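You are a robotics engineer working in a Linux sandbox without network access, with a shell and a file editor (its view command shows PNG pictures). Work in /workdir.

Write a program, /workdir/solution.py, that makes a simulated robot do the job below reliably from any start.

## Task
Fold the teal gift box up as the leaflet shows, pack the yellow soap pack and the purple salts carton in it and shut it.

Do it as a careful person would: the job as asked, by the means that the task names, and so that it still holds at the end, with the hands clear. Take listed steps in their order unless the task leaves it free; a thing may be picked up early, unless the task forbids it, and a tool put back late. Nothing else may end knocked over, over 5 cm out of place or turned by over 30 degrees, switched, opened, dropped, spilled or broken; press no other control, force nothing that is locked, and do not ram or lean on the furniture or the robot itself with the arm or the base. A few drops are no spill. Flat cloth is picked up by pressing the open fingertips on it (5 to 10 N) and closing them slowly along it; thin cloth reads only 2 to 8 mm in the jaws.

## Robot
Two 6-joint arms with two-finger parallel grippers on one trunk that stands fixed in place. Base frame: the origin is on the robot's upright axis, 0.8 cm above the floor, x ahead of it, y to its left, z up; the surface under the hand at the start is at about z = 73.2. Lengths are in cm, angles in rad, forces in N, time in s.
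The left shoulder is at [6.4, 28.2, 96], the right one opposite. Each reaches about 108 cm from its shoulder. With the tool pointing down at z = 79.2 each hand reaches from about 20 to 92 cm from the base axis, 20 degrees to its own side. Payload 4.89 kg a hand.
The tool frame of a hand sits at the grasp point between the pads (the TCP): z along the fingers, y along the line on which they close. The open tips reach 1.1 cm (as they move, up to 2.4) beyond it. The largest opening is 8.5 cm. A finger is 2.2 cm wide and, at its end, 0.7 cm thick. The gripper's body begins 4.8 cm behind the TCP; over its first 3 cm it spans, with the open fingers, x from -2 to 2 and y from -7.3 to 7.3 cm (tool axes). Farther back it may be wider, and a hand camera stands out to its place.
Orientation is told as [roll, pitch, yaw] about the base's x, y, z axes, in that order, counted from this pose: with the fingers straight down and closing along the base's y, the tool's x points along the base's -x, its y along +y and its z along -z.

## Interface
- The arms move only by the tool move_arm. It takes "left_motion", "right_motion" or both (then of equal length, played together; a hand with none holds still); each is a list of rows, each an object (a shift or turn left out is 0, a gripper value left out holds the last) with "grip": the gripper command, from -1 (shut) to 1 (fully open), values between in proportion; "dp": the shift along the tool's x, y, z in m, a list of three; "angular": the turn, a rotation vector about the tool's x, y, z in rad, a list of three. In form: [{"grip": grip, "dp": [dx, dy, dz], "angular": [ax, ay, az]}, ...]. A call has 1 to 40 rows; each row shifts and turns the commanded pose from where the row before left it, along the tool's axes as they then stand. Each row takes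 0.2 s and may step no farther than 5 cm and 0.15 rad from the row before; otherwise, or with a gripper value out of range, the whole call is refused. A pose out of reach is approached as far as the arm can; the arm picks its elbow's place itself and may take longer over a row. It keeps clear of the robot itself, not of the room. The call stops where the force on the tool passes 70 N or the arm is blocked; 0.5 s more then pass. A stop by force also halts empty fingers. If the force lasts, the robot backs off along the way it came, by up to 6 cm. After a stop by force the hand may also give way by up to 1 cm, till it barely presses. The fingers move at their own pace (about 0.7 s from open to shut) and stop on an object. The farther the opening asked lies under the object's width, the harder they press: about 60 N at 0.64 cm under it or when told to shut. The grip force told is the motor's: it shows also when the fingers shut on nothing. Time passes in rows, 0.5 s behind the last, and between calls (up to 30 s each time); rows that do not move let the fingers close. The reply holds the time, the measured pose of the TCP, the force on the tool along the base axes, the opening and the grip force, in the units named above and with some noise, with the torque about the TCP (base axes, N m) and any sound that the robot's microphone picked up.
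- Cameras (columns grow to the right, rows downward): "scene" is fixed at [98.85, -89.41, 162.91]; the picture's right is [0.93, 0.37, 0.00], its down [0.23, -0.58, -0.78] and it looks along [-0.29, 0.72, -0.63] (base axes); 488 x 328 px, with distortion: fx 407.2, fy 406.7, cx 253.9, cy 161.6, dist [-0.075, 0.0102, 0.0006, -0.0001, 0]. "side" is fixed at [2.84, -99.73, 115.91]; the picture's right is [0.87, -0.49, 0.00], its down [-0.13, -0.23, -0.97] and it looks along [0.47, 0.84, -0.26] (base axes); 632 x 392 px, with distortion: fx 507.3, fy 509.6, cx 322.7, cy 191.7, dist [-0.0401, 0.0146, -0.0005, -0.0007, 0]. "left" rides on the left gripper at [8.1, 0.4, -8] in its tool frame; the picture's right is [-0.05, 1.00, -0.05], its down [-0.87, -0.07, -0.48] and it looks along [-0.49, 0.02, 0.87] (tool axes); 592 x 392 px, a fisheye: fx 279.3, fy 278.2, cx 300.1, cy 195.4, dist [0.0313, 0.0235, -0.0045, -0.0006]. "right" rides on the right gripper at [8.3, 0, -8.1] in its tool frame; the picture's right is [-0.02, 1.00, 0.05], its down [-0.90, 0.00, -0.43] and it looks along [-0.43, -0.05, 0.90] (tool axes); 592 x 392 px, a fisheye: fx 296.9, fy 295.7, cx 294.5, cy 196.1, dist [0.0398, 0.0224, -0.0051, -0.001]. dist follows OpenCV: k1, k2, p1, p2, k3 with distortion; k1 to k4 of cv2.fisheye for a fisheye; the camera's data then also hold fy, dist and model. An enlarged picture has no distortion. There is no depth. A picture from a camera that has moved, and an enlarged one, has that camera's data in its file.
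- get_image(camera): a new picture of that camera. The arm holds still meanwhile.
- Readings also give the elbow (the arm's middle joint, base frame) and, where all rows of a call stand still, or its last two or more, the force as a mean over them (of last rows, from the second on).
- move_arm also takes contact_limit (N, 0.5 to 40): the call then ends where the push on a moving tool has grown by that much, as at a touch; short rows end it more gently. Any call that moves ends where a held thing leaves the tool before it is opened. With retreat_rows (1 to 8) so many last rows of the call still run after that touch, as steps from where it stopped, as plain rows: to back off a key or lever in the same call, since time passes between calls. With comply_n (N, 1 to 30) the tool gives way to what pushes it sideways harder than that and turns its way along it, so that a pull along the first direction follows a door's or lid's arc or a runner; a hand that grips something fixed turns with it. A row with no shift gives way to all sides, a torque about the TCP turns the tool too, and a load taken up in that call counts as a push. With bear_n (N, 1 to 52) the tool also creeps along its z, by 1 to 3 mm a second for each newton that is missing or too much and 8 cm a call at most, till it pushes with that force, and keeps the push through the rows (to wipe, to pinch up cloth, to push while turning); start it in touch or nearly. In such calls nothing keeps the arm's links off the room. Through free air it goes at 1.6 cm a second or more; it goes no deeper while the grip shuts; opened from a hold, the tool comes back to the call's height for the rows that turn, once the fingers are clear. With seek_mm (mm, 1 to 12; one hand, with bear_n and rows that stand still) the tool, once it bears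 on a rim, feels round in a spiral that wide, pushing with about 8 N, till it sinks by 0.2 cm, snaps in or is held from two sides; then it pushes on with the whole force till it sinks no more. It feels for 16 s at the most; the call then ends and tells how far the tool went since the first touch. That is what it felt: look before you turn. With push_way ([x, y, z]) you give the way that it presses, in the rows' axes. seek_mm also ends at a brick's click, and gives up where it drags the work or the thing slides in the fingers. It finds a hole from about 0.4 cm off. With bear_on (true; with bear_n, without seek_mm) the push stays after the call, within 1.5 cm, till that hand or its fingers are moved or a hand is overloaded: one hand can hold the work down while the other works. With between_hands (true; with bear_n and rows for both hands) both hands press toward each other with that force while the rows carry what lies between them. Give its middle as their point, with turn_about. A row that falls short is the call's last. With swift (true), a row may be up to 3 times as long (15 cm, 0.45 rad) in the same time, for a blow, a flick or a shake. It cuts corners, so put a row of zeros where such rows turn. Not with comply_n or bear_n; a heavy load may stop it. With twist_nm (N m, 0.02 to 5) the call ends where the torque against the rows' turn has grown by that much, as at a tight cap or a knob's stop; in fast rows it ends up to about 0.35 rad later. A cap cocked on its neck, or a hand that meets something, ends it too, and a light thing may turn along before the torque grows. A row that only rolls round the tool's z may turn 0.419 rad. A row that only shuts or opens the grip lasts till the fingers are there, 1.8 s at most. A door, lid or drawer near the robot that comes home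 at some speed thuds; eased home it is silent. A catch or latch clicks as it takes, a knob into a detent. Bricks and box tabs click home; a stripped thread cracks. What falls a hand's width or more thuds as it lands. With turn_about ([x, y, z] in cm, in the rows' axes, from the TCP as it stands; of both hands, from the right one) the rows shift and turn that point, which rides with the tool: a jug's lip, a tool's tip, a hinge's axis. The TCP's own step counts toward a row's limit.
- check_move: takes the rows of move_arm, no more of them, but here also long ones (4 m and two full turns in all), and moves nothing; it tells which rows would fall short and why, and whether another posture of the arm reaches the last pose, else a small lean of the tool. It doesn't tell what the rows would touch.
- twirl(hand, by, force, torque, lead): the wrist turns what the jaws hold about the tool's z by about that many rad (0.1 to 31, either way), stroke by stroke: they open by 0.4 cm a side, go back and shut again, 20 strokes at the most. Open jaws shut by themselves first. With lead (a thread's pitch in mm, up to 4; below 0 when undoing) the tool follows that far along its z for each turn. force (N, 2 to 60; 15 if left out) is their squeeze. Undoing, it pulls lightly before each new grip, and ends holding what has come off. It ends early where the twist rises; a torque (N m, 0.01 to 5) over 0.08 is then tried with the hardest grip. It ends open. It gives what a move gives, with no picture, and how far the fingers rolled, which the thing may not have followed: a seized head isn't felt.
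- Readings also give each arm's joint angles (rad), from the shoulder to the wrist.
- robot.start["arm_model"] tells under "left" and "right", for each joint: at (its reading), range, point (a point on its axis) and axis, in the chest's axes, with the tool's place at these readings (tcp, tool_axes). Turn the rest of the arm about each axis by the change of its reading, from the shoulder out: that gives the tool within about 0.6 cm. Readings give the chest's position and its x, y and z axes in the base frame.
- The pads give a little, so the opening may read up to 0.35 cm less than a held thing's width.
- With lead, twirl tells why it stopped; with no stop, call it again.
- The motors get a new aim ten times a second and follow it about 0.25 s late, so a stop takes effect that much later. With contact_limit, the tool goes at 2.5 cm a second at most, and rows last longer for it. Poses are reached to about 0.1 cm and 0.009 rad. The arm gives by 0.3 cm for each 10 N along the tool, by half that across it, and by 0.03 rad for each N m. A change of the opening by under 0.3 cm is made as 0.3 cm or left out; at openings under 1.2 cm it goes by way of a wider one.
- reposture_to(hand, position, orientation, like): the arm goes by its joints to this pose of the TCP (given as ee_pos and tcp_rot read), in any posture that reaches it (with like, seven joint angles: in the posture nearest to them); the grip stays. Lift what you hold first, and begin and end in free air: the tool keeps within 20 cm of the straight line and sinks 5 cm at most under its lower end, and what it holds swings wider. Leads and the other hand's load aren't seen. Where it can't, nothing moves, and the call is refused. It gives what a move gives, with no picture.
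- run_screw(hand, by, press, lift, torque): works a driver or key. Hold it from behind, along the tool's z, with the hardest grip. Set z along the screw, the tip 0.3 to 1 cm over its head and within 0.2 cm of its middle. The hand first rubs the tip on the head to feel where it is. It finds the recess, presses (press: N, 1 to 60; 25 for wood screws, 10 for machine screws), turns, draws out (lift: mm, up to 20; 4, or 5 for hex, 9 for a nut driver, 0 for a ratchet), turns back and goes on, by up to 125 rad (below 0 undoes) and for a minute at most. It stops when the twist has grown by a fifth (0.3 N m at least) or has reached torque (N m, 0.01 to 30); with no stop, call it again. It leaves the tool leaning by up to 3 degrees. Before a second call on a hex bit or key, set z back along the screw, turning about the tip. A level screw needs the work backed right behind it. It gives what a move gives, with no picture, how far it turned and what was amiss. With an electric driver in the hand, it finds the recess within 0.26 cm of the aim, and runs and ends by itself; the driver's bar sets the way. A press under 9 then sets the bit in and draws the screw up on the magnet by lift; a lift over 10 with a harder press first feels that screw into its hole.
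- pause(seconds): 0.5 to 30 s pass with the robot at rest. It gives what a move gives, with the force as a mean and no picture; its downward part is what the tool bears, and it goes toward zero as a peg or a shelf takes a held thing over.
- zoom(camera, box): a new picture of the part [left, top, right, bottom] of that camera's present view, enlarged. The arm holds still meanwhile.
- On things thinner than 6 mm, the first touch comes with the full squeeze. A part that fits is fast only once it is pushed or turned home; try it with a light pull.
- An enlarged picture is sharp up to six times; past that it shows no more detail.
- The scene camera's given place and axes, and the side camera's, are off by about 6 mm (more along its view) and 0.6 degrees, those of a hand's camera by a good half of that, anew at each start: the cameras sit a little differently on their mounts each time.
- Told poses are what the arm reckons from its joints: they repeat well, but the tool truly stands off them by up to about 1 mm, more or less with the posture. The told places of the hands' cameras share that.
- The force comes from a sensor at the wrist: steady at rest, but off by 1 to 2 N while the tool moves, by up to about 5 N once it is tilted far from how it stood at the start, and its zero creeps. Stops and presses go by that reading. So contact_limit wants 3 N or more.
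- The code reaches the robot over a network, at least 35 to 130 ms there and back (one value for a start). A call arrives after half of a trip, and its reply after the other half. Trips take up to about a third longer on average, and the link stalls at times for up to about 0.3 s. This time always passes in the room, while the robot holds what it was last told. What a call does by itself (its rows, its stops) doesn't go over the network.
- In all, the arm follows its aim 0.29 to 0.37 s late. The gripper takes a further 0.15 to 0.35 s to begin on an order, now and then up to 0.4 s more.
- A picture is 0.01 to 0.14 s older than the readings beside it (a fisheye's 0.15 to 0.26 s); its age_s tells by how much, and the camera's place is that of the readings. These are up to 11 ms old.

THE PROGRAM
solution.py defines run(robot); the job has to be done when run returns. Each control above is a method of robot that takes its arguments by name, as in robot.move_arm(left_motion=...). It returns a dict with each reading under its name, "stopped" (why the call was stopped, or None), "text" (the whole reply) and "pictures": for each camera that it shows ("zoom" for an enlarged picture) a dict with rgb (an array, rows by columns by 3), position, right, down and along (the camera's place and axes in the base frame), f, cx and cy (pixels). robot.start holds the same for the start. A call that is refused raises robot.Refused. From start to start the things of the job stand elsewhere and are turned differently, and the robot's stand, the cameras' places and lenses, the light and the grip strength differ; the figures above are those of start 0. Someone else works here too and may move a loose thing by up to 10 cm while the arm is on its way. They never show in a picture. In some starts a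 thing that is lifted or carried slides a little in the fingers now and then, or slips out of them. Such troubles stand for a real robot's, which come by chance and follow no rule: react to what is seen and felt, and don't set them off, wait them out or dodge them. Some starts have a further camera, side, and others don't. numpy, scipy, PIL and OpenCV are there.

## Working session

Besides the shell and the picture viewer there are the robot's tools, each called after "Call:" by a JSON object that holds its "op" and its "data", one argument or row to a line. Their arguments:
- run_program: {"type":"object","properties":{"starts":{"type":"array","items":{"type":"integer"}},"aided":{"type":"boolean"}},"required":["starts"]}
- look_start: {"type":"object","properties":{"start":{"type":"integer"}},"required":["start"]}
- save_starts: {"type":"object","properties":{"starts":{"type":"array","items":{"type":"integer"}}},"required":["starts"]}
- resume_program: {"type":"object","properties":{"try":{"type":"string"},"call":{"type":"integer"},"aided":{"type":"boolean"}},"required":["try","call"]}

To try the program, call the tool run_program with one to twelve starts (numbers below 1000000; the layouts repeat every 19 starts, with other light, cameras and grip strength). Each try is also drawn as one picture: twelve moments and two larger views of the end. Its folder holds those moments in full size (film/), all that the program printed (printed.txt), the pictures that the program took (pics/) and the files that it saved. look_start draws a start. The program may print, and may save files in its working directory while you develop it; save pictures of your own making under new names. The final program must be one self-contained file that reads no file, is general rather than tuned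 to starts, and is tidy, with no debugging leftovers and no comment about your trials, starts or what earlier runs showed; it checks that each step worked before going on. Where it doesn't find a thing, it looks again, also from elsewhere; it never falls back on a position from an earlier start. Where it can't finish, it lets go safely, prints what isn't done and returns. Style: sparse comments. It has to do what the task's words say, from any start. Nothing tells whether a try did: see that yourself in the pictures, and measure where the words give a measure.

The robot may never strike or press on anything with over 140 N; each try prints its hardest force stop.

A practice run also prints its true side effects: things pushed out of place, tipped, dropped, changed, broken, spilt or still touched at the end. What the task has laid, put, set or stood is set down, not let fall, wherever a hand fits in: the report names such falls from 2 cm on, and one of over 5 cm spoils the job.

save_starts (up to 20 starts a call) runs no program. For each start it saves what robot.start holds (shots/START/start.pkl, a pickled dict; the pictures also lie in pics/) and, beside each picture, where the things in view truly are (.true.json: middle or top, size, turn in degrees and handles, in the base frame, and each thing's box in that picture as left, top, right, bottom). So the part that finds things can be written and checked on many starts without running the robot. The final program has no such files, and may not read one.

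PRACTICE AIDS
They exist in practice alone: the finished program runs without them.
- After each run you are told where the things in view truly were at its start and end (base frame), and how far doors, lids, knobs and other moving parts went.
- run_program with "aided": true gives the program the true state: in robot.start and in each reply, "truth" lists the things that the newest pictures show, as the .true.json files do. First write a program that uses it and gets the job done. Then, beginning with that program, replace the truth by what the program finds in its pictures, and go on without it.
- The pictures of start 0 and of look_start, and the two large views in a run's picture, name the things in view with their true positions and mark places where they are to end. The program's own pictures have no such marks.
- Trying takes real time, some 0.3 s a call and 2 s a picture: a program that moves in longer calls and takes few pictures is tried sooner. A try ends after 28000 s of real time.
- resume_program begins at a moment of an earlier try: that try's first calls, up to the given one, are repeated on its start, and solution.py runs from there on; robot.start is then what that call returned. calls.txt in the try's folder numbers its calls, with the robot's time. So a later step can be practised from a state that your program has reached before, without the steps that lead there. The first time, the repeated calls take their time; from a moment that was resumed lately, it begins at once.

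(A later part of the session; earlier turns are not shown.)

View /workdir/pics/m_scene.png

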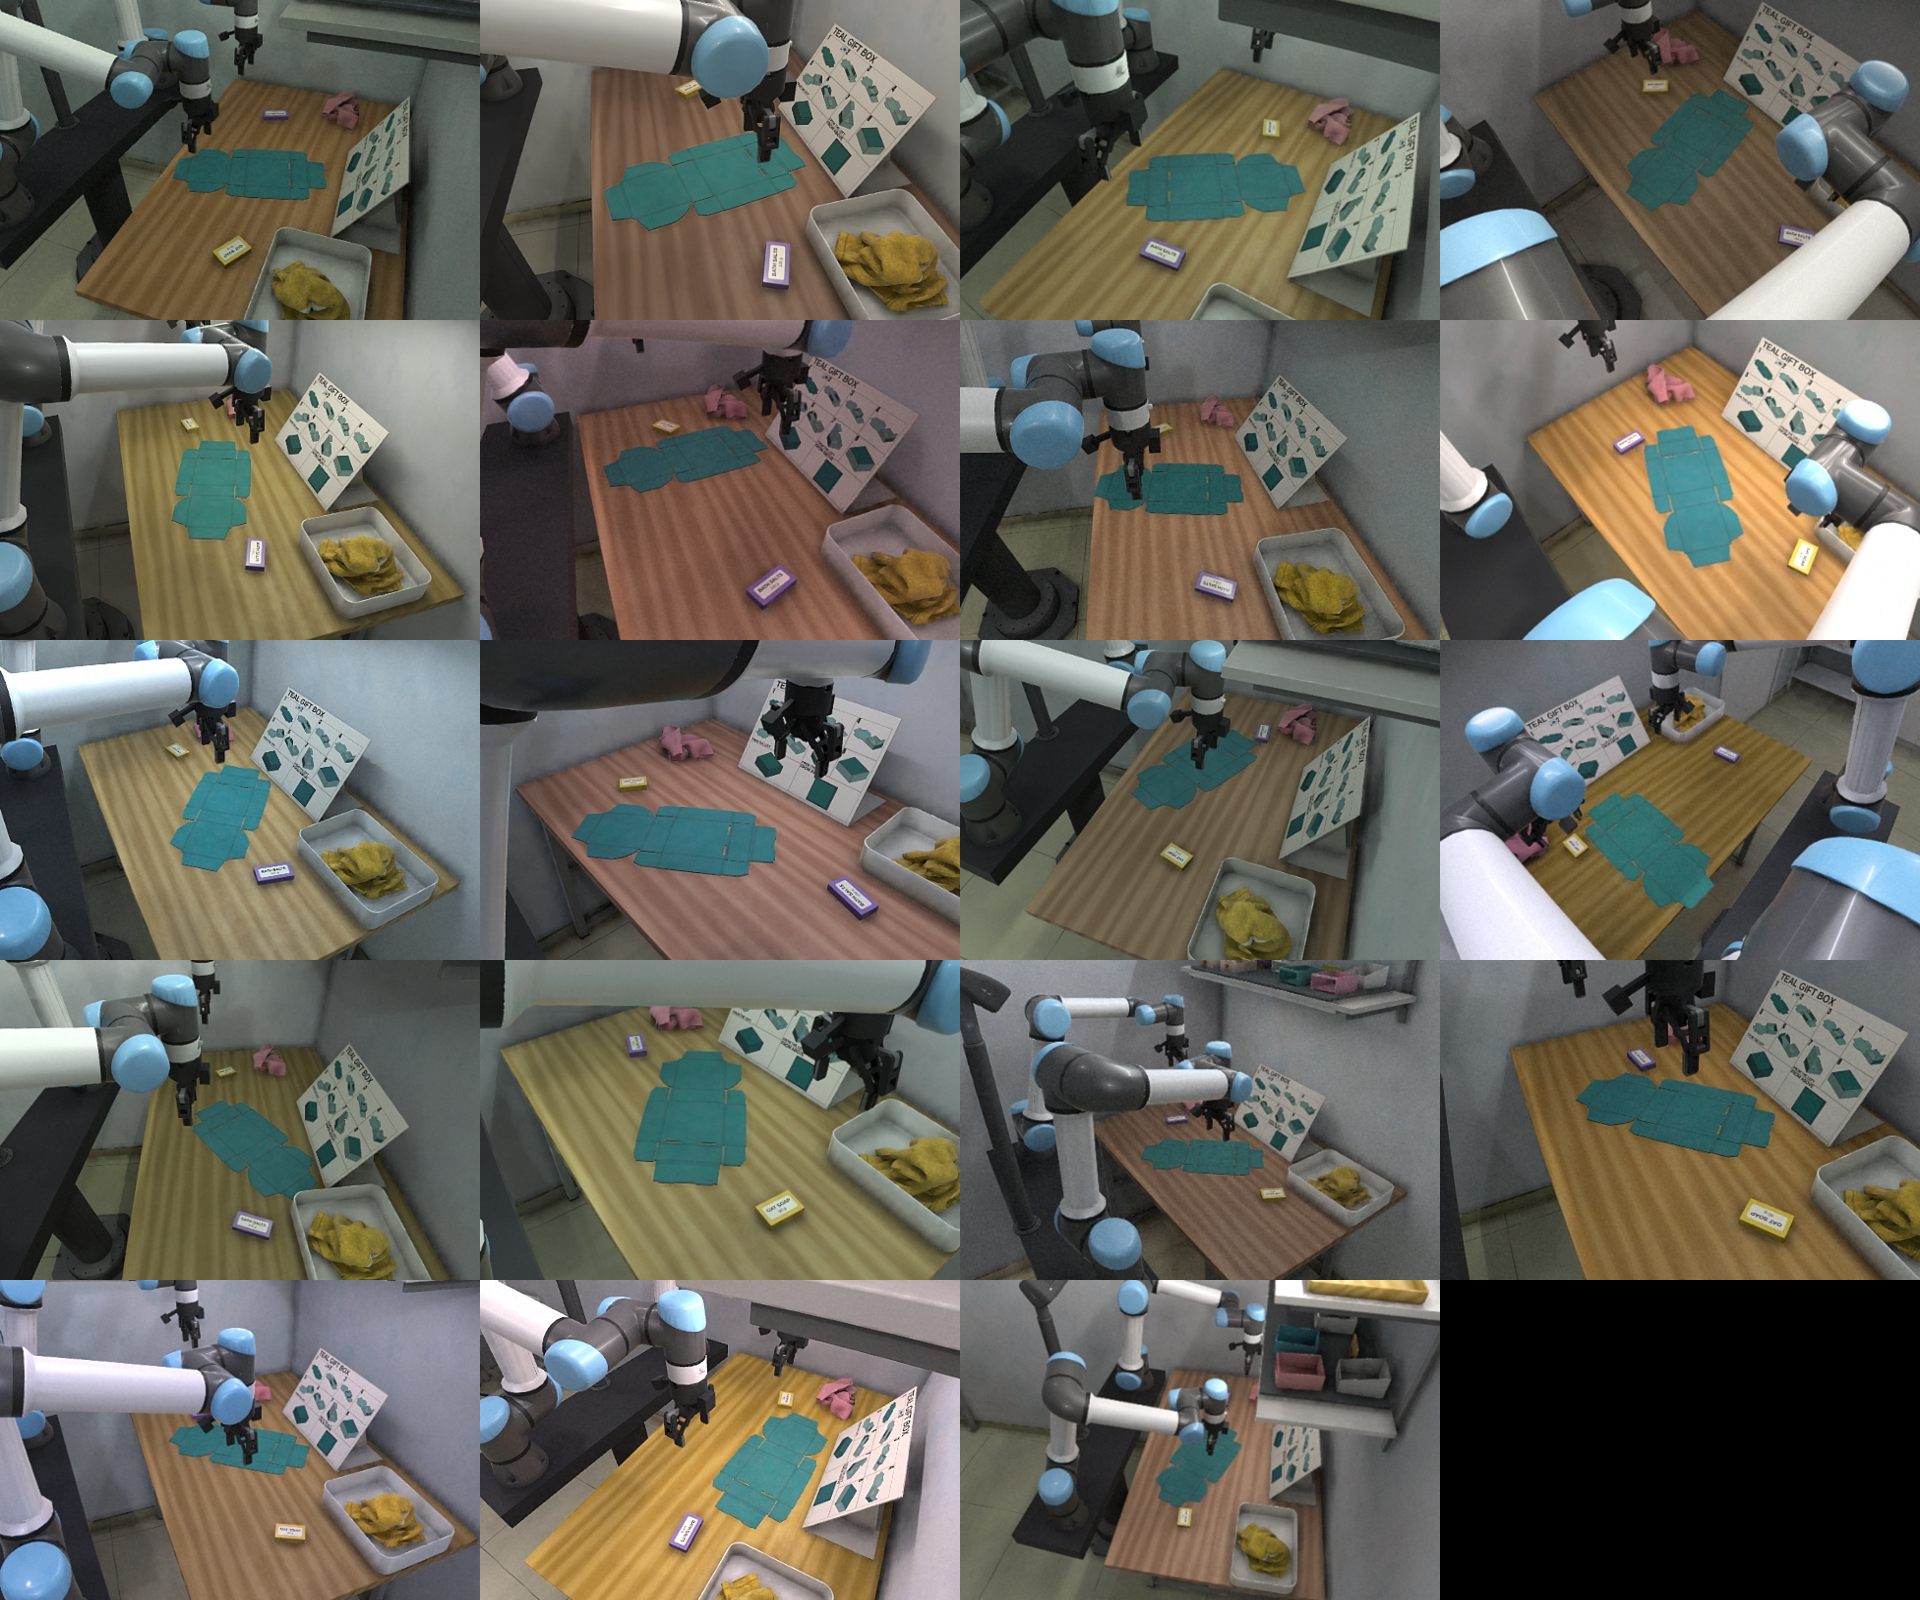

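View /workdir/pics/m_side.png

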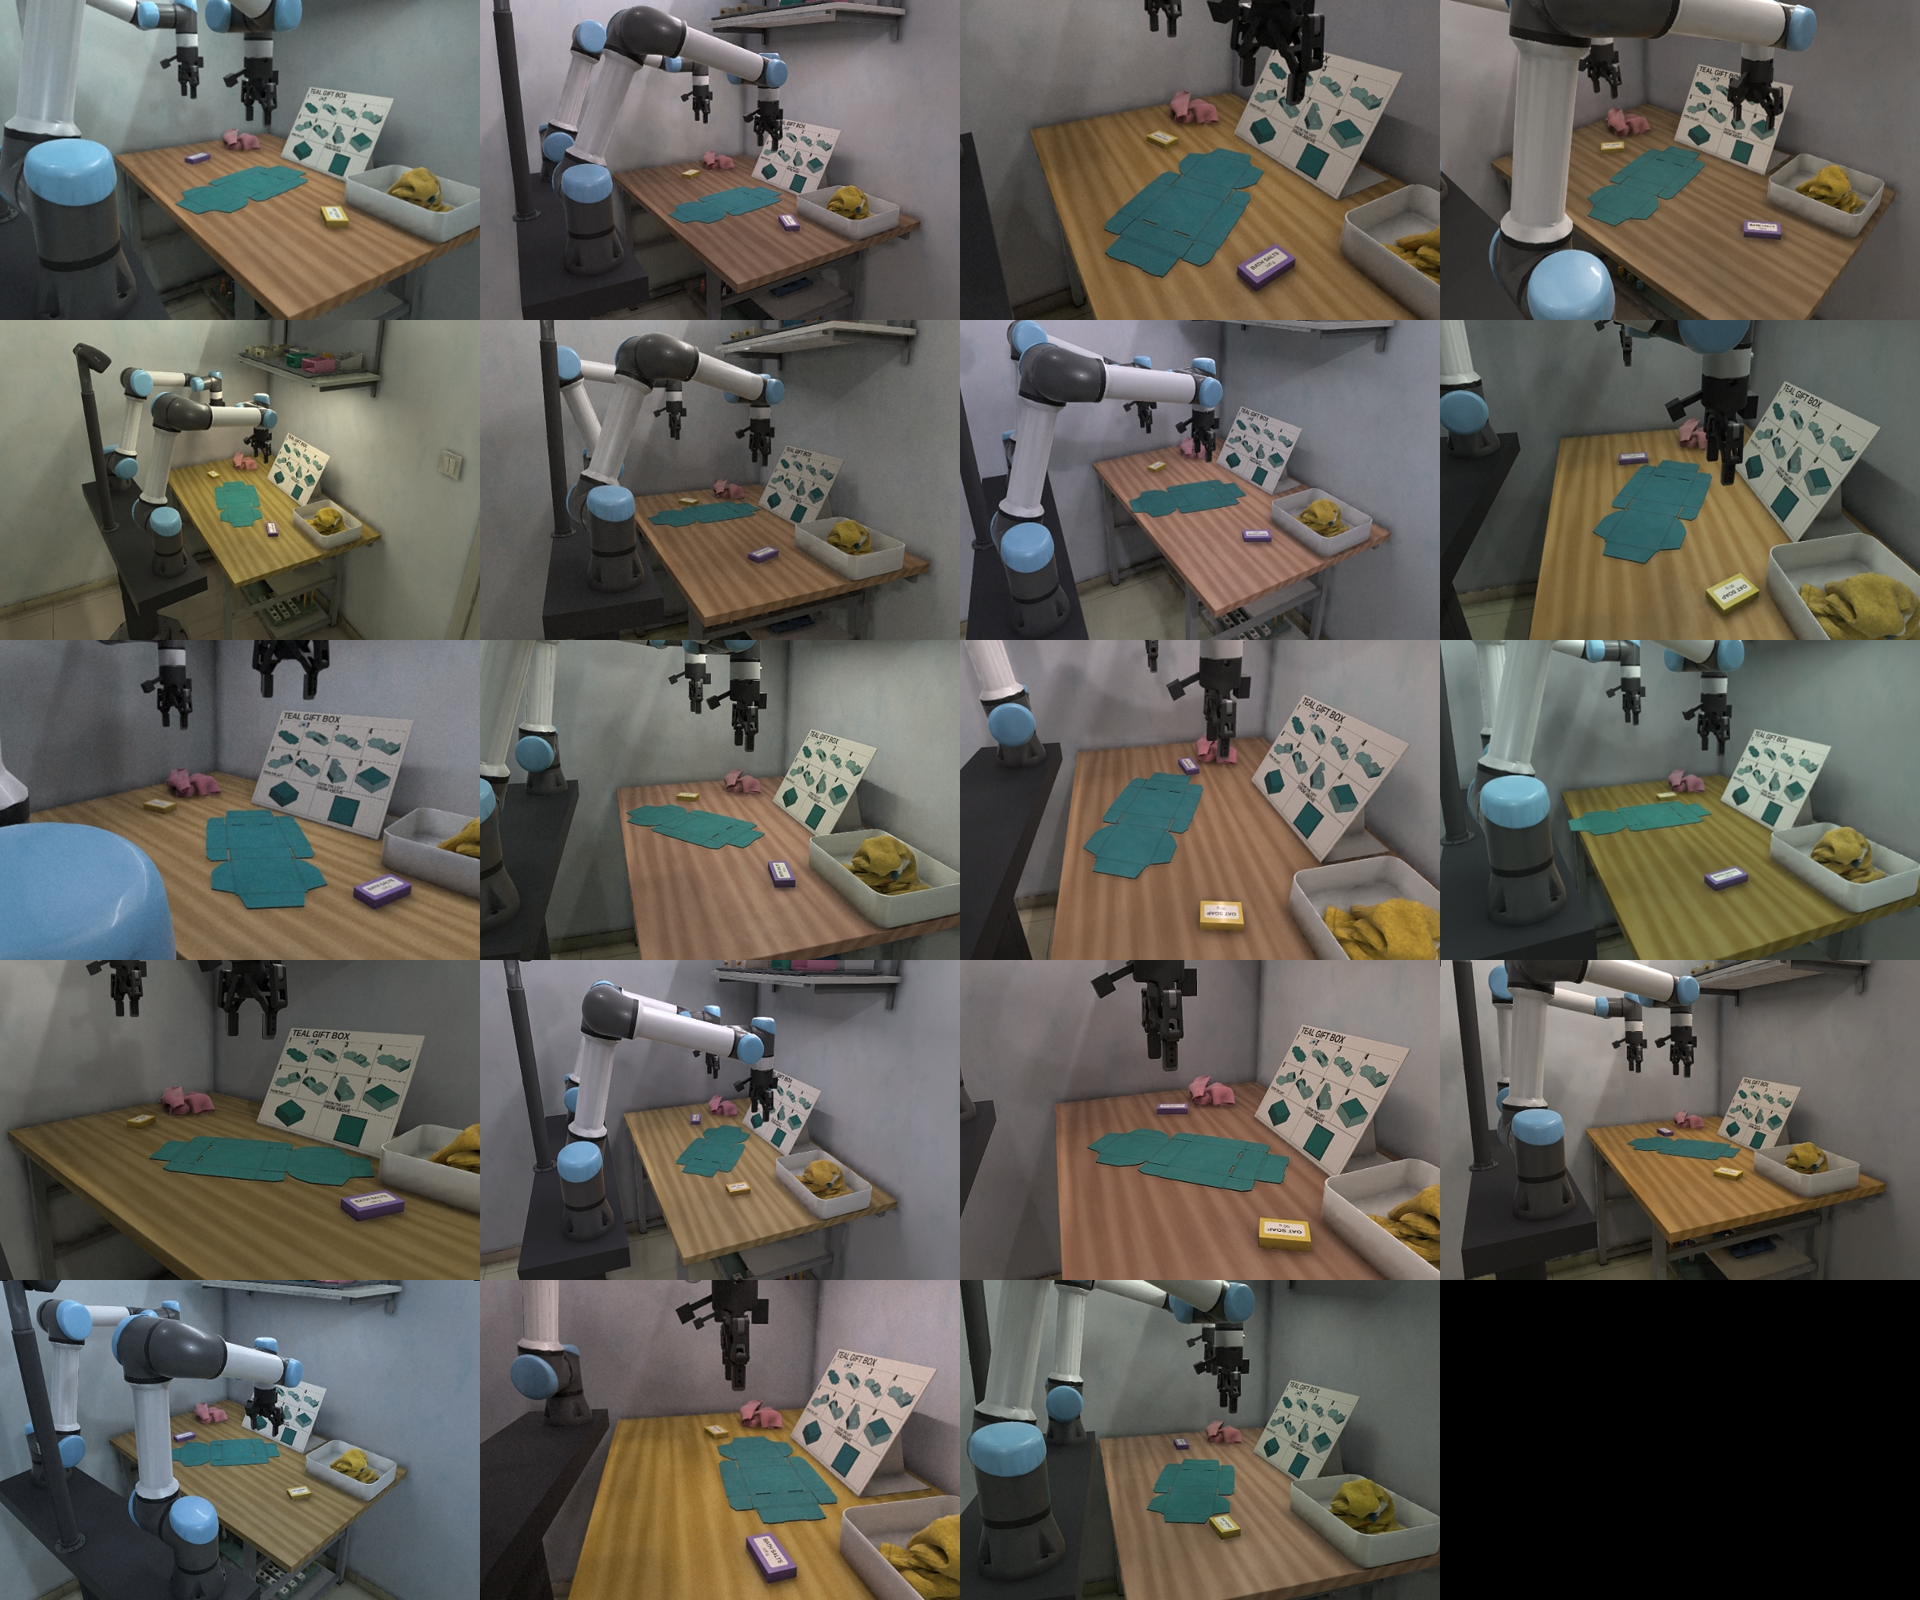

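```bash
cd /workdir; cat > solution.py <<'E'
import numpy as np, json, pickle
from PIL import Image
def run(robot):
    print(dir(robot))
    def sv(r,n):
        for k,p in r['pictures'].items():
            print(n,k,{a:b for a,b in p.items() if a!='rgb'},p['rgb'].shape)
    r=robot.zoom(camera='side',box=[340,70,570,270]); sv(r,'a')
    r=robot.zoom(camera='side',box=[370,90,465,155]); sv(r,'a')
    r=robot.zoom(camera='side',box=[440,95,555,170]); sv(r,'a')
    r=robot.zoom(camera='side',box=[352,130,452,195]); sv(r,'a')
    r=robot.zoom(camera='side',box=[420,135,535,210]); sv(r,'a')
    print(r['text'])
    print(json.dumps(r.get('truth')))
    r=robot.move_arm(left_motion=[{"grip":-1}]); sv(r,'m'); print(r['text'])
E
```

```text
(no output)
```

Call:
{"op": "run_program", "data": {
  "starts": [12],
  "aided": true
}}

```text
start 12: the program ran to its end; ended at 3 s after 6 calls; force stops 0; side effects: none; picture: runs/002_start12/film.png
truly, at the start (base frame, cm): teal gift box middle [68.3, 17.3, 74.8], turned -141.0 degrees; yellow soap pack middle [62.4, 54.8, 75.6], turned 28.0 degrees; teal gift box inside top [68.4, 17.2, 75.0], turned -141.0 degrees; purple salts carton middle [71.6, -18.4, 75.6], turned -18.0 degrees; teal gift box right back ear middle [67.1, 3.2, 74.8], turned to 0.0 degrees (shut 90.0, open 0.0); teal gift box right side middle [60.7, 11.2, 74.8], turned to -0.0 degrees (shut 90.0, open 0.0); teal gift box right lid wing middle [74.4, -4.1, 74.8], turned to 0.0 degrees (shut 90.0, open 0.0); teal gift box inner wall middle [58.1, 30.0, 74.8], turned to 0.0 degrees (shut 90.0, open 0.0); teal gift box right front ear middle [54.3, 19.2, 74.8], turned to -0.0 degrees (shut 90.0, open 0.0); teal gift box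 back wall middle [74.8, 9.3, 74.8], turned to -0.0 degrees (shut 90.0, open 0.0); teal gift box wall top middle [60.0, 27.7, 74.8], turned to -0.0 degrees (shut 90.0, open 0.0); teal gift box left front ear middle [69.5, 31.5, 74.8], turned to -0.0 degrees (shut 90.0, open 0.0); teal gift box front wall middle [61.8, 25.4, 74.8], turned to -0.0 degrees (shut 90.0, open 0.0); teal gift box lid middle [80.9, 1.7, 74.8], turned to 0.0 degrees (shut 90.0, open 0.0); teal gift box lid flap middle [86.8, -5.6, 74.8], turned to 0.0 degrees (shut 90.0, open 0.0); towel middle [82.2, 63.7, 77.2], its own corners [[83.8, 54.5, 75.0], [88.4, 63.8, 75.0], [86.2, 75.4, 75.0], [77.8, 55.4, 77.9]], 20% lying open
truly, at the end (base frame, cm): teal gift box middle [68.3, 17.3, 74.8], turned -141.0 degrees; yellow soap pack middle [62.4, 54.8, 75.6], turned 28.0 degrees; teal gift box inside top [68.4, 17.2, 75.0], turned -141.0 degrees; purple salts carton middle [71.6, -18.4, 75.6], turned -18.0 degrees; teal gift box right back ear middle [67.1, 3.2, 74.8], turned to 0.0 degrees (shut 90.0, open 0.0); teal gift box right side middle [60.7, 11.2, 74.8], turned to -0.0 degrees (shut 90.0, open 0.0); teal gift box right lid wing middle [74.4, -4.1, 74.8], turned to 0.0 degrees (shut 90.0, open 0.0); teal gift box inner wall middle [58.1, 30.0, 74.8], turned to 0.0 degrees (shut 90.0, open 0.0); teal gift box right front ear middle [54.3, 19.2, 74.8], turned to -0.0 degrees (shut 90.0, open 0.0); teal gift box back wall middle [74.8, 9.3, 74.8], turned to -0.0 degrees (shut 90.0, open 0.0); teal gift box wall top middle [60.0, 27.7, 74.8], turned to -0.0 degrees (shut 90.0, open 0.0); teal gift box left front ear middle [69.5, 31.5, 74.8], turned to -0.0 degrees (shut 90.0, open 0.0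); teal gift box front wall middle [61.8, 25.4, 74.8], turned to -0.0 degrees (shut 90.0, open 0.0); teal gift box lid middle [80.9, 1.7, 74.8], turned to 0.0 degrees (shut 90.0, open 0.0); teal gift box lid flap middle [86.8, -5.6, 74.8], turned to 0.0 degrees (shut 90.0, open 0.0); towel middle [82.2, 63.7, 77.2], its own corners [[83.8, 54.5, 75.0], [88.4, 63.8, 75.0], [86.2, 75.4, 75.0], [77.8, 55.4, 77.9]], 20% lying open
truly, parts that move: teal gift box right back ear turns from 90 (shut) to 0 (open) degrees: 0 at the start, 0 to 0 on the way, 0 at the end; teal gift box right side turns from 90 (shut) to 0 (open) degrees: -0 at the start, -0 to -0 on the way, -0 at the end; teal gift box right lid wing turns from 90 (shut) to 0 (open) degrees: 0 at the start, 0 to 0 on the way, 0 at the end; teal gift box inner wall turns from 90 (shut) to 0 (open) degrees: 0 at the start, 0 to 0 on the way, 0 at the end; teal gift box right front ear turns from 90 (shut) to 0 (open) degrees: -0 at the start, -0 to -0 on the way, -0 at the end; teal gift box back wall turns from 90 (shut) to 0 (open) degrees: -0 at the start, -0 to -0 on the way, -0 at the end; teal gift box wall top turns from 90 (shut) to 0 (open) degrees: -0 at the start, -0 to -0 on the way, -0 at the end; teal gift box left front ear turns from 90 (shut) to 0 (open) degrees: -0 at the start, -0 to -0 on the way, -0 at the end
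59.8, 27.9, 74.8], "now": 0.0, "shut_open": [90.0, 0.0]}, {"name": "teal gift box right front ear", "centre": [54.3, 19.2, 74.8], "handles": [[53.2, 21.2, 74.8]], "moves": "turns", "axis": [0.78, 0.63, 0.0], "pivot": [56.0, 16.8, 74.8], "now": -0.0, "shut_open": [90.0, 0.0]}, {"name": "teal gift box back wall", "centre": [74.8, 9.3, 74.8], "moves": "turns", "axis": [-0.78, -0.63, 0.0], "pivot": [73.1, 11.4, 74.8], "now": -0.0, "shut_open": [90.0, 0.0]}, {"name": "teal gift box wall top", "centre": [60.0, 27.7, 74.8], "moves": "turns", "axis": [0.78, 0.63, 0.0], "pivot": [60.2, 27.4, 74.8], "now": -0.0, "shut_open": [90.0, 0.0]}, {"name": "teal gift box left front ear", "centre": [69.5, 31.5, 74.8], "handles": [[67.3, 32.6, 74.8]], "moves": "turns", "axis": [0.78, 0.63, 0.0], "pivot": [71.4, 29.2, 74.8], "now": -0.0, "shut_open": [90.0, 0.0]}, {"name": "teal gift box front wall", "centre": [61.8, 25.4, 74.8], "moves": "turns", "axis": [0.78, 0.63, 0.0], "pivot": [63.5, 23.3, 74.8], "now": -0.0, "shut_open": [90.0, 0.0]}, {"name": "teal gift box lid", "centre": [80.9, 1.7, 74.8], "moves": "turns", "axis": [-0.78, -0.63, 0.0], "pivot": [76.4, 7.2, 74.8], "now": 0.0, "shut_open": [90.0, 0.0]}, {"name": "teal gift box lid flap", "centre": [86.8, -5.6, 74.8], "handles": [[87.7, -6.8, 74.8]], "moves": "turns", "axis": [-0.78, -0.63, 0.0], "pivot": [85.4, -3.9, 74.8], "now": 0.0, "shut_open": [90.0, 0.0]}, {"name": "towel", "centre": [82.2, 63.7, 77.2], "corners": [[75.3, 56.9, 77.2], [88.4, 52.8, 75.5], [86.2, 75.4, 75.0], [82.1, 75.6, 76.6]], "top_z": 81.2, "own_corners": [[83.8, 54.5, 75.0], [88.4, 63.8, 75.0], [86.2, 75.4, 75.0], [77.8, 55.4, 77.9]], "lies_open": 0.2}]
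time_s: 2.5
left_ee_pos: [56.04, 46.86, 105.98]
left_tcp_rot: [0.002, 0.0, 0.0]
left_force: [-0.2, 0.1, 0.0]
left_mean force: [-0.02, 0.04, -0.08]
left_torque: [-0.01, -0.03, 0.0]
left_grip_width: 0.0
left_grip_force: 44.7
left_joint angles: [-0.367, 0.003, 0.0, 1.782, 1.785, 1.571, -0.367]
left_elbow: [6.41, 41.41, 138.5]
right_ee_pos: [55.98, -2.52, 103.67]
right_tcp_rot: [0.0, 0.0, 0.0]
right_force: [0.0, 0.1, -0.1]
right_mean force: [0.02, 0.02, 0.02]
right_torque: [-0.01, 0.0, 0.01]
right_grip_width: 8.52
right_grip_force: 0.1
right_joint angles: [0.456, 0.333, 0.0, 1.45, 1.784, 1.569, 0.456]
right_elbow: [18.19, -35.22, 136.19]
left joints allow a turn about the tool's z of: [2.618, -3.316]
chest position: [0.01, 0.02, 96.03]
chest axes: [[1.0, 0.0, 0.0], [0.0, 1.0, 0.0], [0.0, 0.0, 1.0]]
```

```bash
cd /workdir; ls runs runs/*/ runs/*/pics; head -c 2500 runs/002_start12/printed.txt
```

```text
runs:
002_start12

runs/002_start12/:
calls.txt
film
film.png
pics
printed.txt
solution.py

runs/002_start12/pics:
000_left.json
000_left.png
000_right.json
000_right.png
000_scene.json
000_scene.png
000_side.json
000_side.png
001_zoom.json
001_zoom.png
002_zoom.json
002_zoom.png
003_zoom.json
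003_zoom.png
004_zoom.json
004_zoom.png
005_zoom.json
005_zoom.png
['Refused', '__class__', '__copy__', '__deepcopy__', '__delattr__', '__dict__', '__dir__', '__doc__', '__eq__', '__firstlineno__', '__format__', '__ge__', '__getattr__', '__getattribute__', '__getstate__', '__gt__', '__hash__', '__init__', '__init_subclass__', '__le__', '__lt__', '__module__', '__ne__', '__new__', '__reduce__', '__reduce_ex__', '__repr__', '__setattr__', '__sizeof__', '__static_attributes__', '__str__', '__subclasshook__', '__weakref__', '_answer', '_n', 'start']
a zoom {'position': array([ 12.31, -53.66, 106.87]), 'right': array([ 0.7916, -0.611 ,  0.    ]), 'down': array([-0.1478, -0.1915, -0.9703]), 'along': array([ 0.5929,  0.7681, -0.2419]), 'f': 1007.7, 'cx': 21.3, 'cy': 230.8, 'age_s': 0.027} (389, 632, 3)
a zoom {'position': array([ 12.31, -53.66, 106.87]), 'right': array([ 0.7916, -0.611 ,  0.    ]), 'down': array([-0.1478, -0.1915, -0.9703]), 'along': array([ 0.5929,  0.7681, -0.2419]), 'f': 3127.4, 'cx': -366.1, 'cy': 590.2, 'age_s': 0.036} (389, 632, 3)
a zoom {'position': array([ 12.31, -53.66, 106.87]), 'right': array([ 0.7916, -0.611 ,  0.    ]), 'down': array([-0.1478, -0.1915, -0.9703]), 'along': array([ 0.5929,  0.7681, -0.2419]), 'f': 2690.9, 'cx': -686.4, 'cy': 485.5, 'age_s': 0.036} (389, 632, 3)
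a zoom {'position': array([ 12.31, -53.66, 106.87]), 'right': array([ 0.7916, -0.611 ,  0.    ]), 'down': array([-0.1478, -0.1915, -0.9703]), 'along': array([ 0.5929,  0.7681, -0.2419]), 'f': 3140.0, 'cx': -275.5, 'cy': 351.9, 'age_s': 0.046} (389, 632, 3)
a zoom {'position': array([ 12.31, -53.66, 106.87]), 'right': array([ 0.7916, -0.611 ,  0.    ]), 'down': array([-0.1478, -0.1915, -0.9703]), 'along': array([ 0.5929,  0.7681, -0.2419]), 'f': 2703.3, 'cx': -585.6, 'cy': 278.3, 'age_s': 0.033} (389, 632, 3)
5.12 times; it has an f, cx and cy of its own
[{"name": "teal gift box", "centre": [68.3, 17.3, 74.8], "size": [14.3, 15.3, 0.3], "yaw": -141.0, "tilt": 0, "foot_top_z": [74.7, 75.0]}, {"name": "yellow soap pack", "centre": [62.4, 54.8, 75.6], "size": [8.0, 5.1, 1.9], "yaw": 28.0, "tilt": 0, "foot_top_z": [74.7, 76.6]}, {"name": "teal gift box inside", "top": [68.4, 17.2, 75.0], "size": [11.6, 11.6], "yaw": -141.0}, {"name": "purple salts carton", "centre": [71.6, -18.4, 75.6], "size": [10.0, 5.0, 1.9], "yaw": -18.0, "tilt": 0, "foot_top_z": [74.7, 76.6]}, {"name": "teal gift box right back ear", "centre": [67.1, 3.2, 74.8], "handles": [[68.9, 1.7, 74.8]], "moves": "turns", "axis": [-0.78, -0.63, 0.0], "pivot": [65.2, 5.4,
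```

```bash
cd /workdir; cat > mont.py <<'E'
import sys
from PIL import Image, ImageDraw
out=sys.argv[1]; cols=int(sys.argv[2]); fs=sys.argv[3:]
ims=[Image.open(f).convert('RGB') for f in fs]
W=max(i.width for i in ims);H=max(i.height for i in ims)
rows=(len(ims)+cols-1)//cols
M=Image.new('RGB',(W*cols,H*rows))
for i,a in enumerate(ims):
    M.paste(a,((i%cols)*W,(i//cols)*H)); ImageDraw.Draw(M).text(((i%cols)*W+3,(i//cols)*H+3),fs[i].split('/')[-1],fill=(255,255,0))
M.save(out)
E
python3 mont.py pics/a.png 2 runs/002_start12/pics/00[1-5]_zoom.png
```

```text
(no output)
```

View /workdir/pics/a.png

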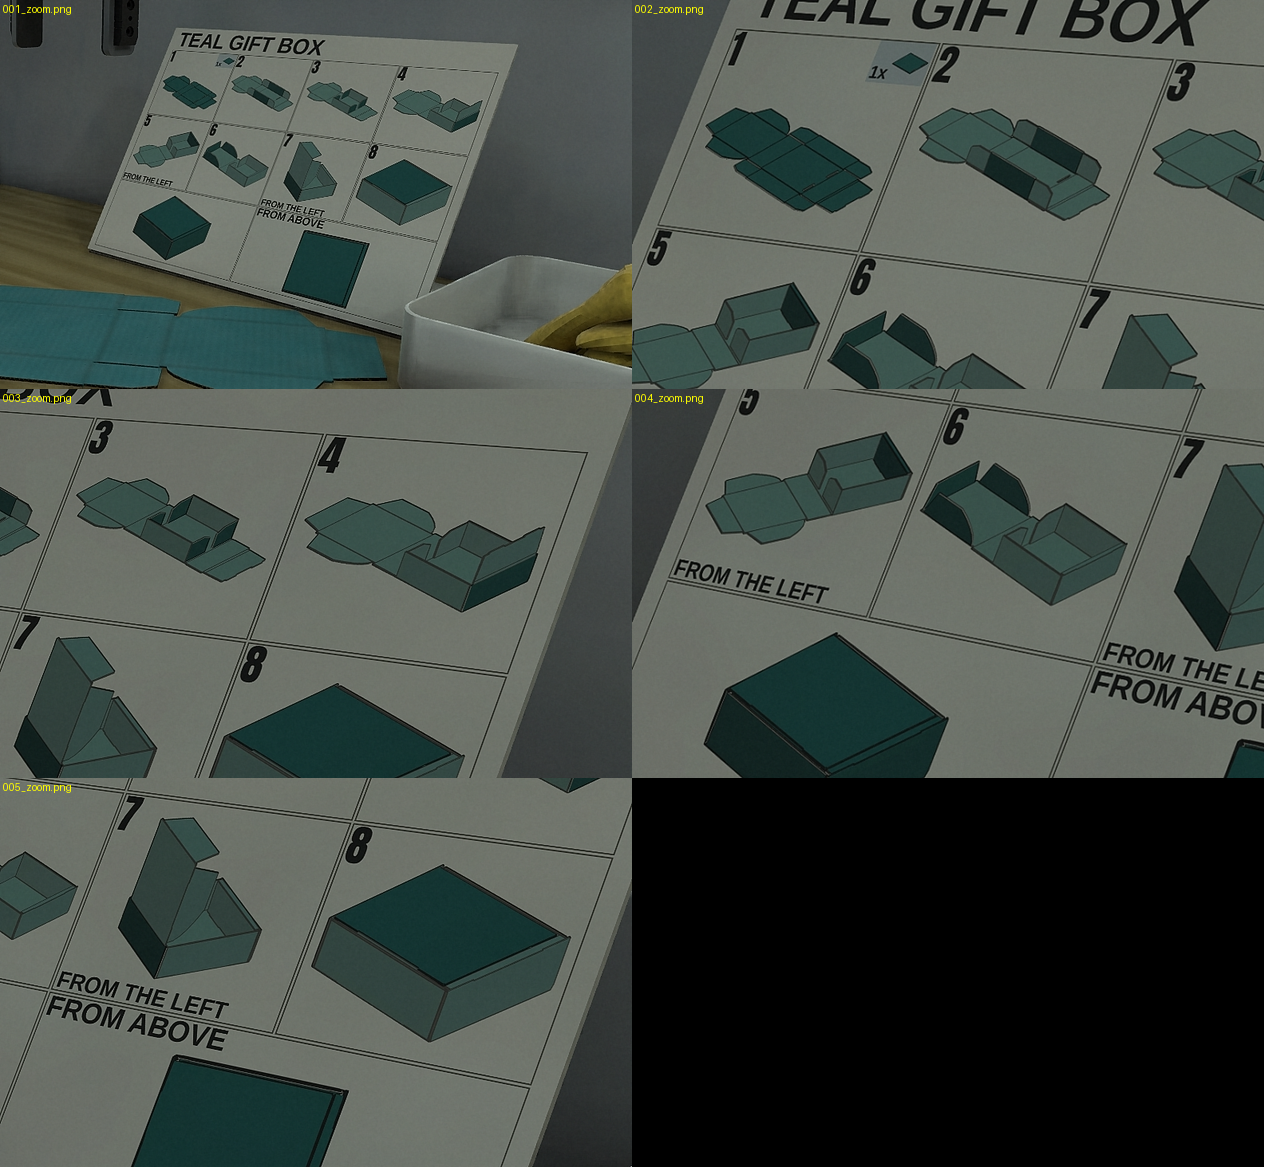

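```bash
cd /workdir; cat > t.py <<'E'
import json,pickle,glob,numpy as np,collections
D=collections.defaultdict(list)
for s in range(19):
    th={}
    for f in glob.glob(f'shots/{s}/pics/*.true.json'):
        for t in json.load(open(f))['things']: th[t['name']]=t
    b=th['teal gift box']; c=np.array(b['centre']); a=np.radians(b['yaw'])
    far=[th[n] for n in('teal gift box lid flap','teal gift box lid') if n in th]
    if far:
        d=np.array(far[0]['centre'])-c; a=np.arctan2(d[1],d[0])-np.pi/2
    R=np.array([[np.cos(a),-np.sin(a),0],[np.sin(a),np.cos(a),0],[0,0,1]])
    for n,t in th.items():
        if 'moves' in t:
            D[n[14:]].append(np.r_[(t['centre']-c)@R,(t['pivot']-c)@R,np.array(t['axis'])@R,(t.get('handles',[c])[0]-c)@R])
        if 'inside' in n: D['inside'].append(np.r_[(t['top']-c)@R])
np.set_printoptions(precision=2,suppress=True,linewidth=200)
for n,v in sorted(D.items()): print(f'{n:16}',len(v),np.mean(v,0),np.std(v,0).max().round(2))
E
python3 t.py; python3 -c "import mujoco" ; pip list 2>/dev/null | head -50; which gcc g++ cc clang
```

```text
back wall        19 [ 0.01 10.34  0.   -0.01  7.67  0.    1.   -0.    0.    0.    0.    0.  ] 0.04
front wall       13 [  0.   -10.31   0.     0.01  -7.64   0.    -1.    -0.     0.     0.     0.     0.  ] 0.05
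inner wall       11 [ -0.01 -16.27   0.    -0.01 -13.63   0.    -1.    -0.     0.    -0.   -18.06   0.  ] 0.07
inside           19 [-0.01  0.18  0.16] 0.05
left back ear    17 [-9.8  10.27  0.   -9.86  7.35  0.    1.   -0.    0.   -8.74 12.55  0.  ] 0.05
left front ear   13 [ -9.81 -10.23   0.    -9.88  -7.31   0.    -1.     0.     0.    -8.76 -12.49   0.  ] 0.05
left lid wing    15 [ -8.72  20.47   0.    -6.7   20.14   0.     0.     1.     0.   -10.4   21.73   0.  ] 0.05
left side        16 [-9.82  0.04  0.   -7.15  0.02  0.    0.    1.    0.    0.    0.    0.  ] 0.04
lid              18 [ 0.   20.14  0.    0.02 12.98  0.    1.   -0.    0.    0.    0.    0.  ] 0.04
lid flap         17 [ 0.   29.46  0.    0.02 27.28  0.    1.    0.    0.    0.01 30.97  0.  ] 0.05
right back ear   14 [ 9.8  10.26  0.    9.9   7.32  0.    1.   -0.    0.    9.38 12.52  0.  ] 0.06
right front ear  14 [  9.77 -10.24   0.     9.86  -7.31   0.    -1.     0.     0.     9.36 -12.52   0.  ] 0.05
right lid wing   16 [ 8.73 20.45  0.    6.73 20.14  0.    0.   -1.    0.   10.42 21.71  0.  ] 0.05
right side       15 [ 9.81  0.01  0.    7.16 -0.01  0.   -0.   -1.    0.    0.    0.    0.  ] 0.04
wall top         12 [ -0.01 -13.3    0.    -0.01 -12.95   0.    -1.    -0.     0.     0.     0.     0.  ] 0.05which: no gcc in (/usr/local/sbin:/usr/local/bin:/usr/sbin:/usr/bin:/sbin:/bin)
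which: no g++ in (/usr/local/sbin:/usr/local/bin:/usr/sbin:/usr/bin:/sbin:/bin)
which: no cc in (/usr/local/sbin:/usr/local/bin:/usr/sbin:/usr/bin:/sbin:/bin)
which: no clang in (/usr/local/sbin:/usr/local/bin:/usr/sbin:/usr/bin:/sbin:/bin)
```

```bash
cd /workdir; python3 -V; python3 - <<'E'
import importlib.metadata as m
print(sorted((d.metadata['Name'],d.version) for d in m.distributions()))
E
```

```text
Python 3.13.15
[('PyOpenGL', '3.1.10'), ('absl-py', '2.2.2'), ('etils', '1.12.0'), ('fsspec', '2024.12.0'), ('glfw', '2.10.0'), ('importlib_resources', '6.4.4'), ('mujoco', '3.10.0'), ('numpy', '2.3.5'), ('opencv-python-headless', '4.12.0.88'), ('pillow', '12.3.0'), ('scipy', '1.16.1'), ('typing_extensions', '4.15.0'), ('zipp', '3.21.0')]
```

```bash
cd /workdir; cat > lib0.py <<'E'
import json, pickle
import numpy as np
import cv2
from scipy.spatial.transform import Rotation as Rot
np.set_printoptions(precision=2, suppress=True, linewidth=200)
R0 = np.diag([-1.0, 1.0, -1.0])
def rz(a): return Rot.from_euler('z', a, degrees=True).as_matrix()
def ry(a): return Rot.from_euler('y', a, degrees=True).as_matrix()
def rx(a): return Rot.from_euler('x', a, degrees=True).as_matrix()
def A(*v): return np.array(v, float)
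class Bot:
    def __init__(s, robot):
        s.robot = robot; s.r = robot.start; s.th = {}; s.note(s.r); s.log=open('log.txt','w')
    def say(s,*a): print(*a,file=s.log,flush=True)
    def note(s, r):
        if 'left_ee_pos' in r: s.r = r
        for t in r.get('truth') or []: s.th[t['name'].replace('teal gift box ', '')] = t
        return r
    def pose(s, h):
        return np.array(s.r[h + '_ee_pos']), Rot.from_euler('xyz', s.r[h + '_tcp_rot']).as_matrix() @ R0
    def rows(s, p, R, p1, R1, n):
        rv = Rot.from_matrix(R.T @ R1).as_rotvec() / n; d = (p1 - p) / n; out = []
        for i in range(n):
            out.append({'dp': list(R.T @ d / 100), 'angular': list(rv)}); R = R @ Rot.from_rotvec(rv).as_matrix()
        return out
    def go(s, h, p1, R1=None, grip=None, step=4, **kw):
        p, R = s.pose(h); R1 = R if R1 is None else R1; p1=np.array(p1,float)
        n = max(1, int(np.ceil(max(np.linalg.norm(p1 - p) / step, Rot.from_matrix(R.T @ R1).magnitude() / 0.14))))
        rows = s.rows(p, R, p1, R1, n)
        if grip is not None: rows[0]['grip'] = grip
        return s.note(s.robot.move_arm(**{h + '_motion': rows}, **kw))
    def zoom(s, cam, box): return s.note(s.robot.zoom(camera=cam, box=[int(b) for b in box]))['pictures']['zoom']
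    def pic(s, cam): return s.note(s.robot.get_image(camera=cam))['pictures'][cam]
    def look(s, cam, P, half):
        c = s.robot.start['pictures'].get(cam) if cam in('scene','side') else None
        if c is None: c = s.pic(cam)
        uv = project(c, [P])[0]; d = np.linalg.norm(P - c['position']); w = half / d * c['f']; H, W = c['rgb'].shape[:2]
        return s.zoom(cam, [max(0,uv[0] - w), max(0,uv[1] - w * H / W), min(W,uv[0] + w), min(H,uv[1] + w * H / W)])
def project(c, P):
    Q = (np.asarray(P, float) - c['position']) @ np.array([c['right'], c['down'], c['along']]).T
    m = c.get('model'); fy = c.get('fy', c['f'])
    if m == 'fisheye':
        r = np.hypot(Q[..., 0], Q[..., 1]) + 1e-12; t = np.arctan2(r, Q[..., 2]); k = c['dist']
        td = t * (1 + k[0] * t**2 + k[1] * t**4 + k[2] * t**6 + k[3] * t**8); x = Q[..., 0] / r * td; y = Q[..., 1] / r * td
    else:
        x = Q[..., 0] / Q[..., 2]; y = Q[..., 1] / Q[..., 2]
        if m == 'radial':
            k1, k2, p1, p2, k3 = c['dist']; r2 = x * x + y * y; g = 1 + k1 * r2 + k2 * r2**2 + k3 * r2**3
            x, y = x * g + 2 * p1 * x * y + p2 * (r2 + 2 * x * x), y * g + p1 * (r2 + 2 * y * y) + 2 * p2 * x * y
    return np.stack([c['f'] * x + c['cx'], fy * y + c['cy']], -1)
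E
cat > e1.py <<'E'
def run(robot):
    b=Bot(robot)
    bx=b.th['teal gift box']; c=np.array(bx['centre'])
    b.go('right',[50,-40,100],R0)
    for y in (-10,3,12,24):
        b.go('left',c+A(3,y,22),ry(27)@R0)
        b.pic('left'); b.zoom('left',[130,30,470,330]); b.zoom('left',[190,40,410,200])
    # gripper seen by the other hand
    b.go('right',[60,-15,92],rz(0)@R0)
    b.go('left',[60,12,100],rz(-90)@ry(-62)@R0)
    for yaw,g in ((0,1),(0,-1),(90,-1),(90,0),(90,1)):
        b.go('right',[60,-15,92],rz(yaw)@R0,grip=g); robot.pause(seconds=1)
        b.say(b.r['text'])
        b.look('left',A(60,-15,101),22); b.look('left',A(60,-15,94),8)
E
cat lib0.py e1.py > solution.py
```

```text
(no output)
```

Call:
{"op": "run_program", "data": {
  "starts": [17],
  "aided": true
}}

```text
start 17: the program ran to its end; ended at 36 s after 49 calls; force stops 0; side effects: none; picture: runs/003_start17/film.png
truly, at the start (base frame, cm): teal gift box middle [65.7, 1.5, 74.5], turned 0.0 degrees; yellow soap pack middle [55.1, 37.6, 75.3], turned -71.0 degrees; teal gift box inside top [65.7, 1.7, 74.7], turned 0.0 degrees; purple salts carton middle [57.9, -28.4, 75.3], turned -80.0 degrees; teal gift box left lid wing middle [56.9, 21.9, 74.5], turned to 0.0 degrees (shut 90.0, open 0.0); teal gift box lid middle [65.6, 21.6, 74.5], turned to 0.0 degrees (shut 90.0, open 0.0); teal gift box lid flap middle [65.6, 30.9, 74.5], turned to 0.0 degrees (shut 90.0, open 0.0); teal gift box left back ear middle [55.9, 11.7, 74.5], turned to 0.0 degrees (shut 90.0, open 0.0); teal gift box back wall middle [65.7, 11.8, 74.5], turned to -0.0 degrees (shut 90.0, open 0.0); teal gift box left front ear middle [56.0, -8.8, 74.5], turned to -0.0 degrees (shut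 90.0, open 0.0); teal gift box right lid wing middle [74.3, 22.0, 74.5], turned to 0.0 degrees (shut 90.0, open 0.0); teal gift box inner wall middle [65.8, -14.8, 74.5], turned to 0.0 degrees (shut 90.0, open 0.0); teal gift box wall top middle [65.8, -11.8, 74.5], turned to -0.0 degrees (shut 90.0, open 0.0); teal gift box front wall middle [65.8, -8.8, 74.5], turned to -0.0 degrees (shut 90.0, open 0.0); teal gift box right back ear middle [75.5, 11.8, 74.5], turned to 0.0 degrees (shut 90.0, open 0.0); teal gift box left side middle [55.9, 1.4, 74.5], turned to -0.0 degrees (shut 90.0, open 0.0)
truly, at the end (base frame, cm): teal gift box middle [65.7, 1.5, 74.5], turned 0.0 degrees; yellow soap pack middle [55.1, 37.6, 75.3], turned -71.0 degrees; teal gift box inside top [65.7, 1.7, 74.7], turned 0.0 degrees; purple salts carton middle [57.9, -28.4, 75.3], turned -80.0 degrees; teal gift box inner wall middle [65.8, -14.8, 74.5], turned to 0.0 degrees (shut 90.0, open 0.0); teal gift box wall top middle [65.8, -11.8, 74.5], turned to -0.0 degrees (shut 90.0, open 0.0); teal gift box left front ear middle [56.0, -8.8, 74.5], turned to -0.0 degrees (shut 90.0, open 0.0); teal gift box front wall middle [65.8, -8.8, 74.5], turned to -0.0 degrees (shut 90.0, open 0.0); teal gift box right front ear middle [75.6, -8.7, 74.5], turned to -0.0 degrees (shut 90.0, open 0.0); teal gift box left side middle [55.9, 1.4, 74.5], turned to -0.0 degrees (shut 90.0, open 0.0); teal gift box left back ear middle [55.9, 11.7, 74.5], turned to 0.0 degrees (shut 90.0, open 0.0); teal gift box back wall middle [65.7, 11.8, 74.5], turned to -0.0 degrees (shut 90.0, open 0.0); teal gift box left lid wing middle [56.9, 21.9, 74.5], turned to 0.0 degrees (shut 90.0, open 0.0); teal gift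 box lid middle [65.6, 21.6, 74.5], turned to 0.0 degrees (shut 90.0, open 0.0); teal gift box right side middle [75.6, 1.6, 74.5], turned to -0.0 degrees (shut 90.0, open 0.0); teal gift box right back ear middle [75.5, 11.8, 74.5], turned to 0.0 degrees (shut 90.0, open 0.0)
truly, parts that move: teal gift box left lid wing turns from 90 (shut) to 0 (open) degrees: 0 at the start, 0 to 0 on the way, 0 at the end; teal gift box lid turns from 90 (shut) to 0 (open) degrees: 0 at the start, 0 to 0 on the way, 0 at the end; teal gift box lid flap turns from 90 (shut) to 0 (open) degrees: 0 at the start, 0 to 0 on the way, 0 at the end; teal gift box left back ear turns from 90 (shut) to 0 (open) degrees: 0 at the start, 0 to 0 on the way, 0 at the end; teal gift box back wall turns from 90 (shut) to 0 (open) degrees: -0 at the start, -0 to -0 on the way, -0 at the end; teal gift box left front ear turns from 90 (shut) to 0 (open) degrees: -0 at the start, -0 to -0 on the way, -0 at the end; teal gift box right lid wing turns from 90 (shut) to 0 (open) degrees: 0 at the start, 0 to 0 on the way, 0 at the end; teal gift box inner wall turns from 90 (shut) to 0 (open) degrees: 0 at the start, 0 to 0 on the way, 0 at the end
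```

```bash
cd /workdir; ls runs/003_start17 runs/003_start17/pics/*.png | tr '\n' ' ' | sed 's#runs/003_start17/pics/##g'; python3 mont.py pics/a.png 3 $(ls runs/003_start17/pics/*zoom.png | tail -10)
```

```text
000_left.png 000_right.png 000_scene.png 000_side.png 003_left.png 004_zoom.png 005_zoom.png 008_left.png 009_zoom.png 010_zoom.png 012_left.png 013_zoom.png 014_zoom.png 017_left.png 018_zoom.png 019_zoom.png 025_left.png 026_zoom.png 027_left.png 028_zoom.png 032_left.png 033_zoom.png 034_left.png 035_zoom.png 039_left.png 040_zoom.png 041_left.png 042_zoom.png 045_left.png 046_zoom.png 047_left.png 048_zoom.png 052_left.png 053_zoom.png 054_left.png 055_zoom.png  runs/003_start17: calls.txt film film.png log.txt pics printed.txt solution.py 
```

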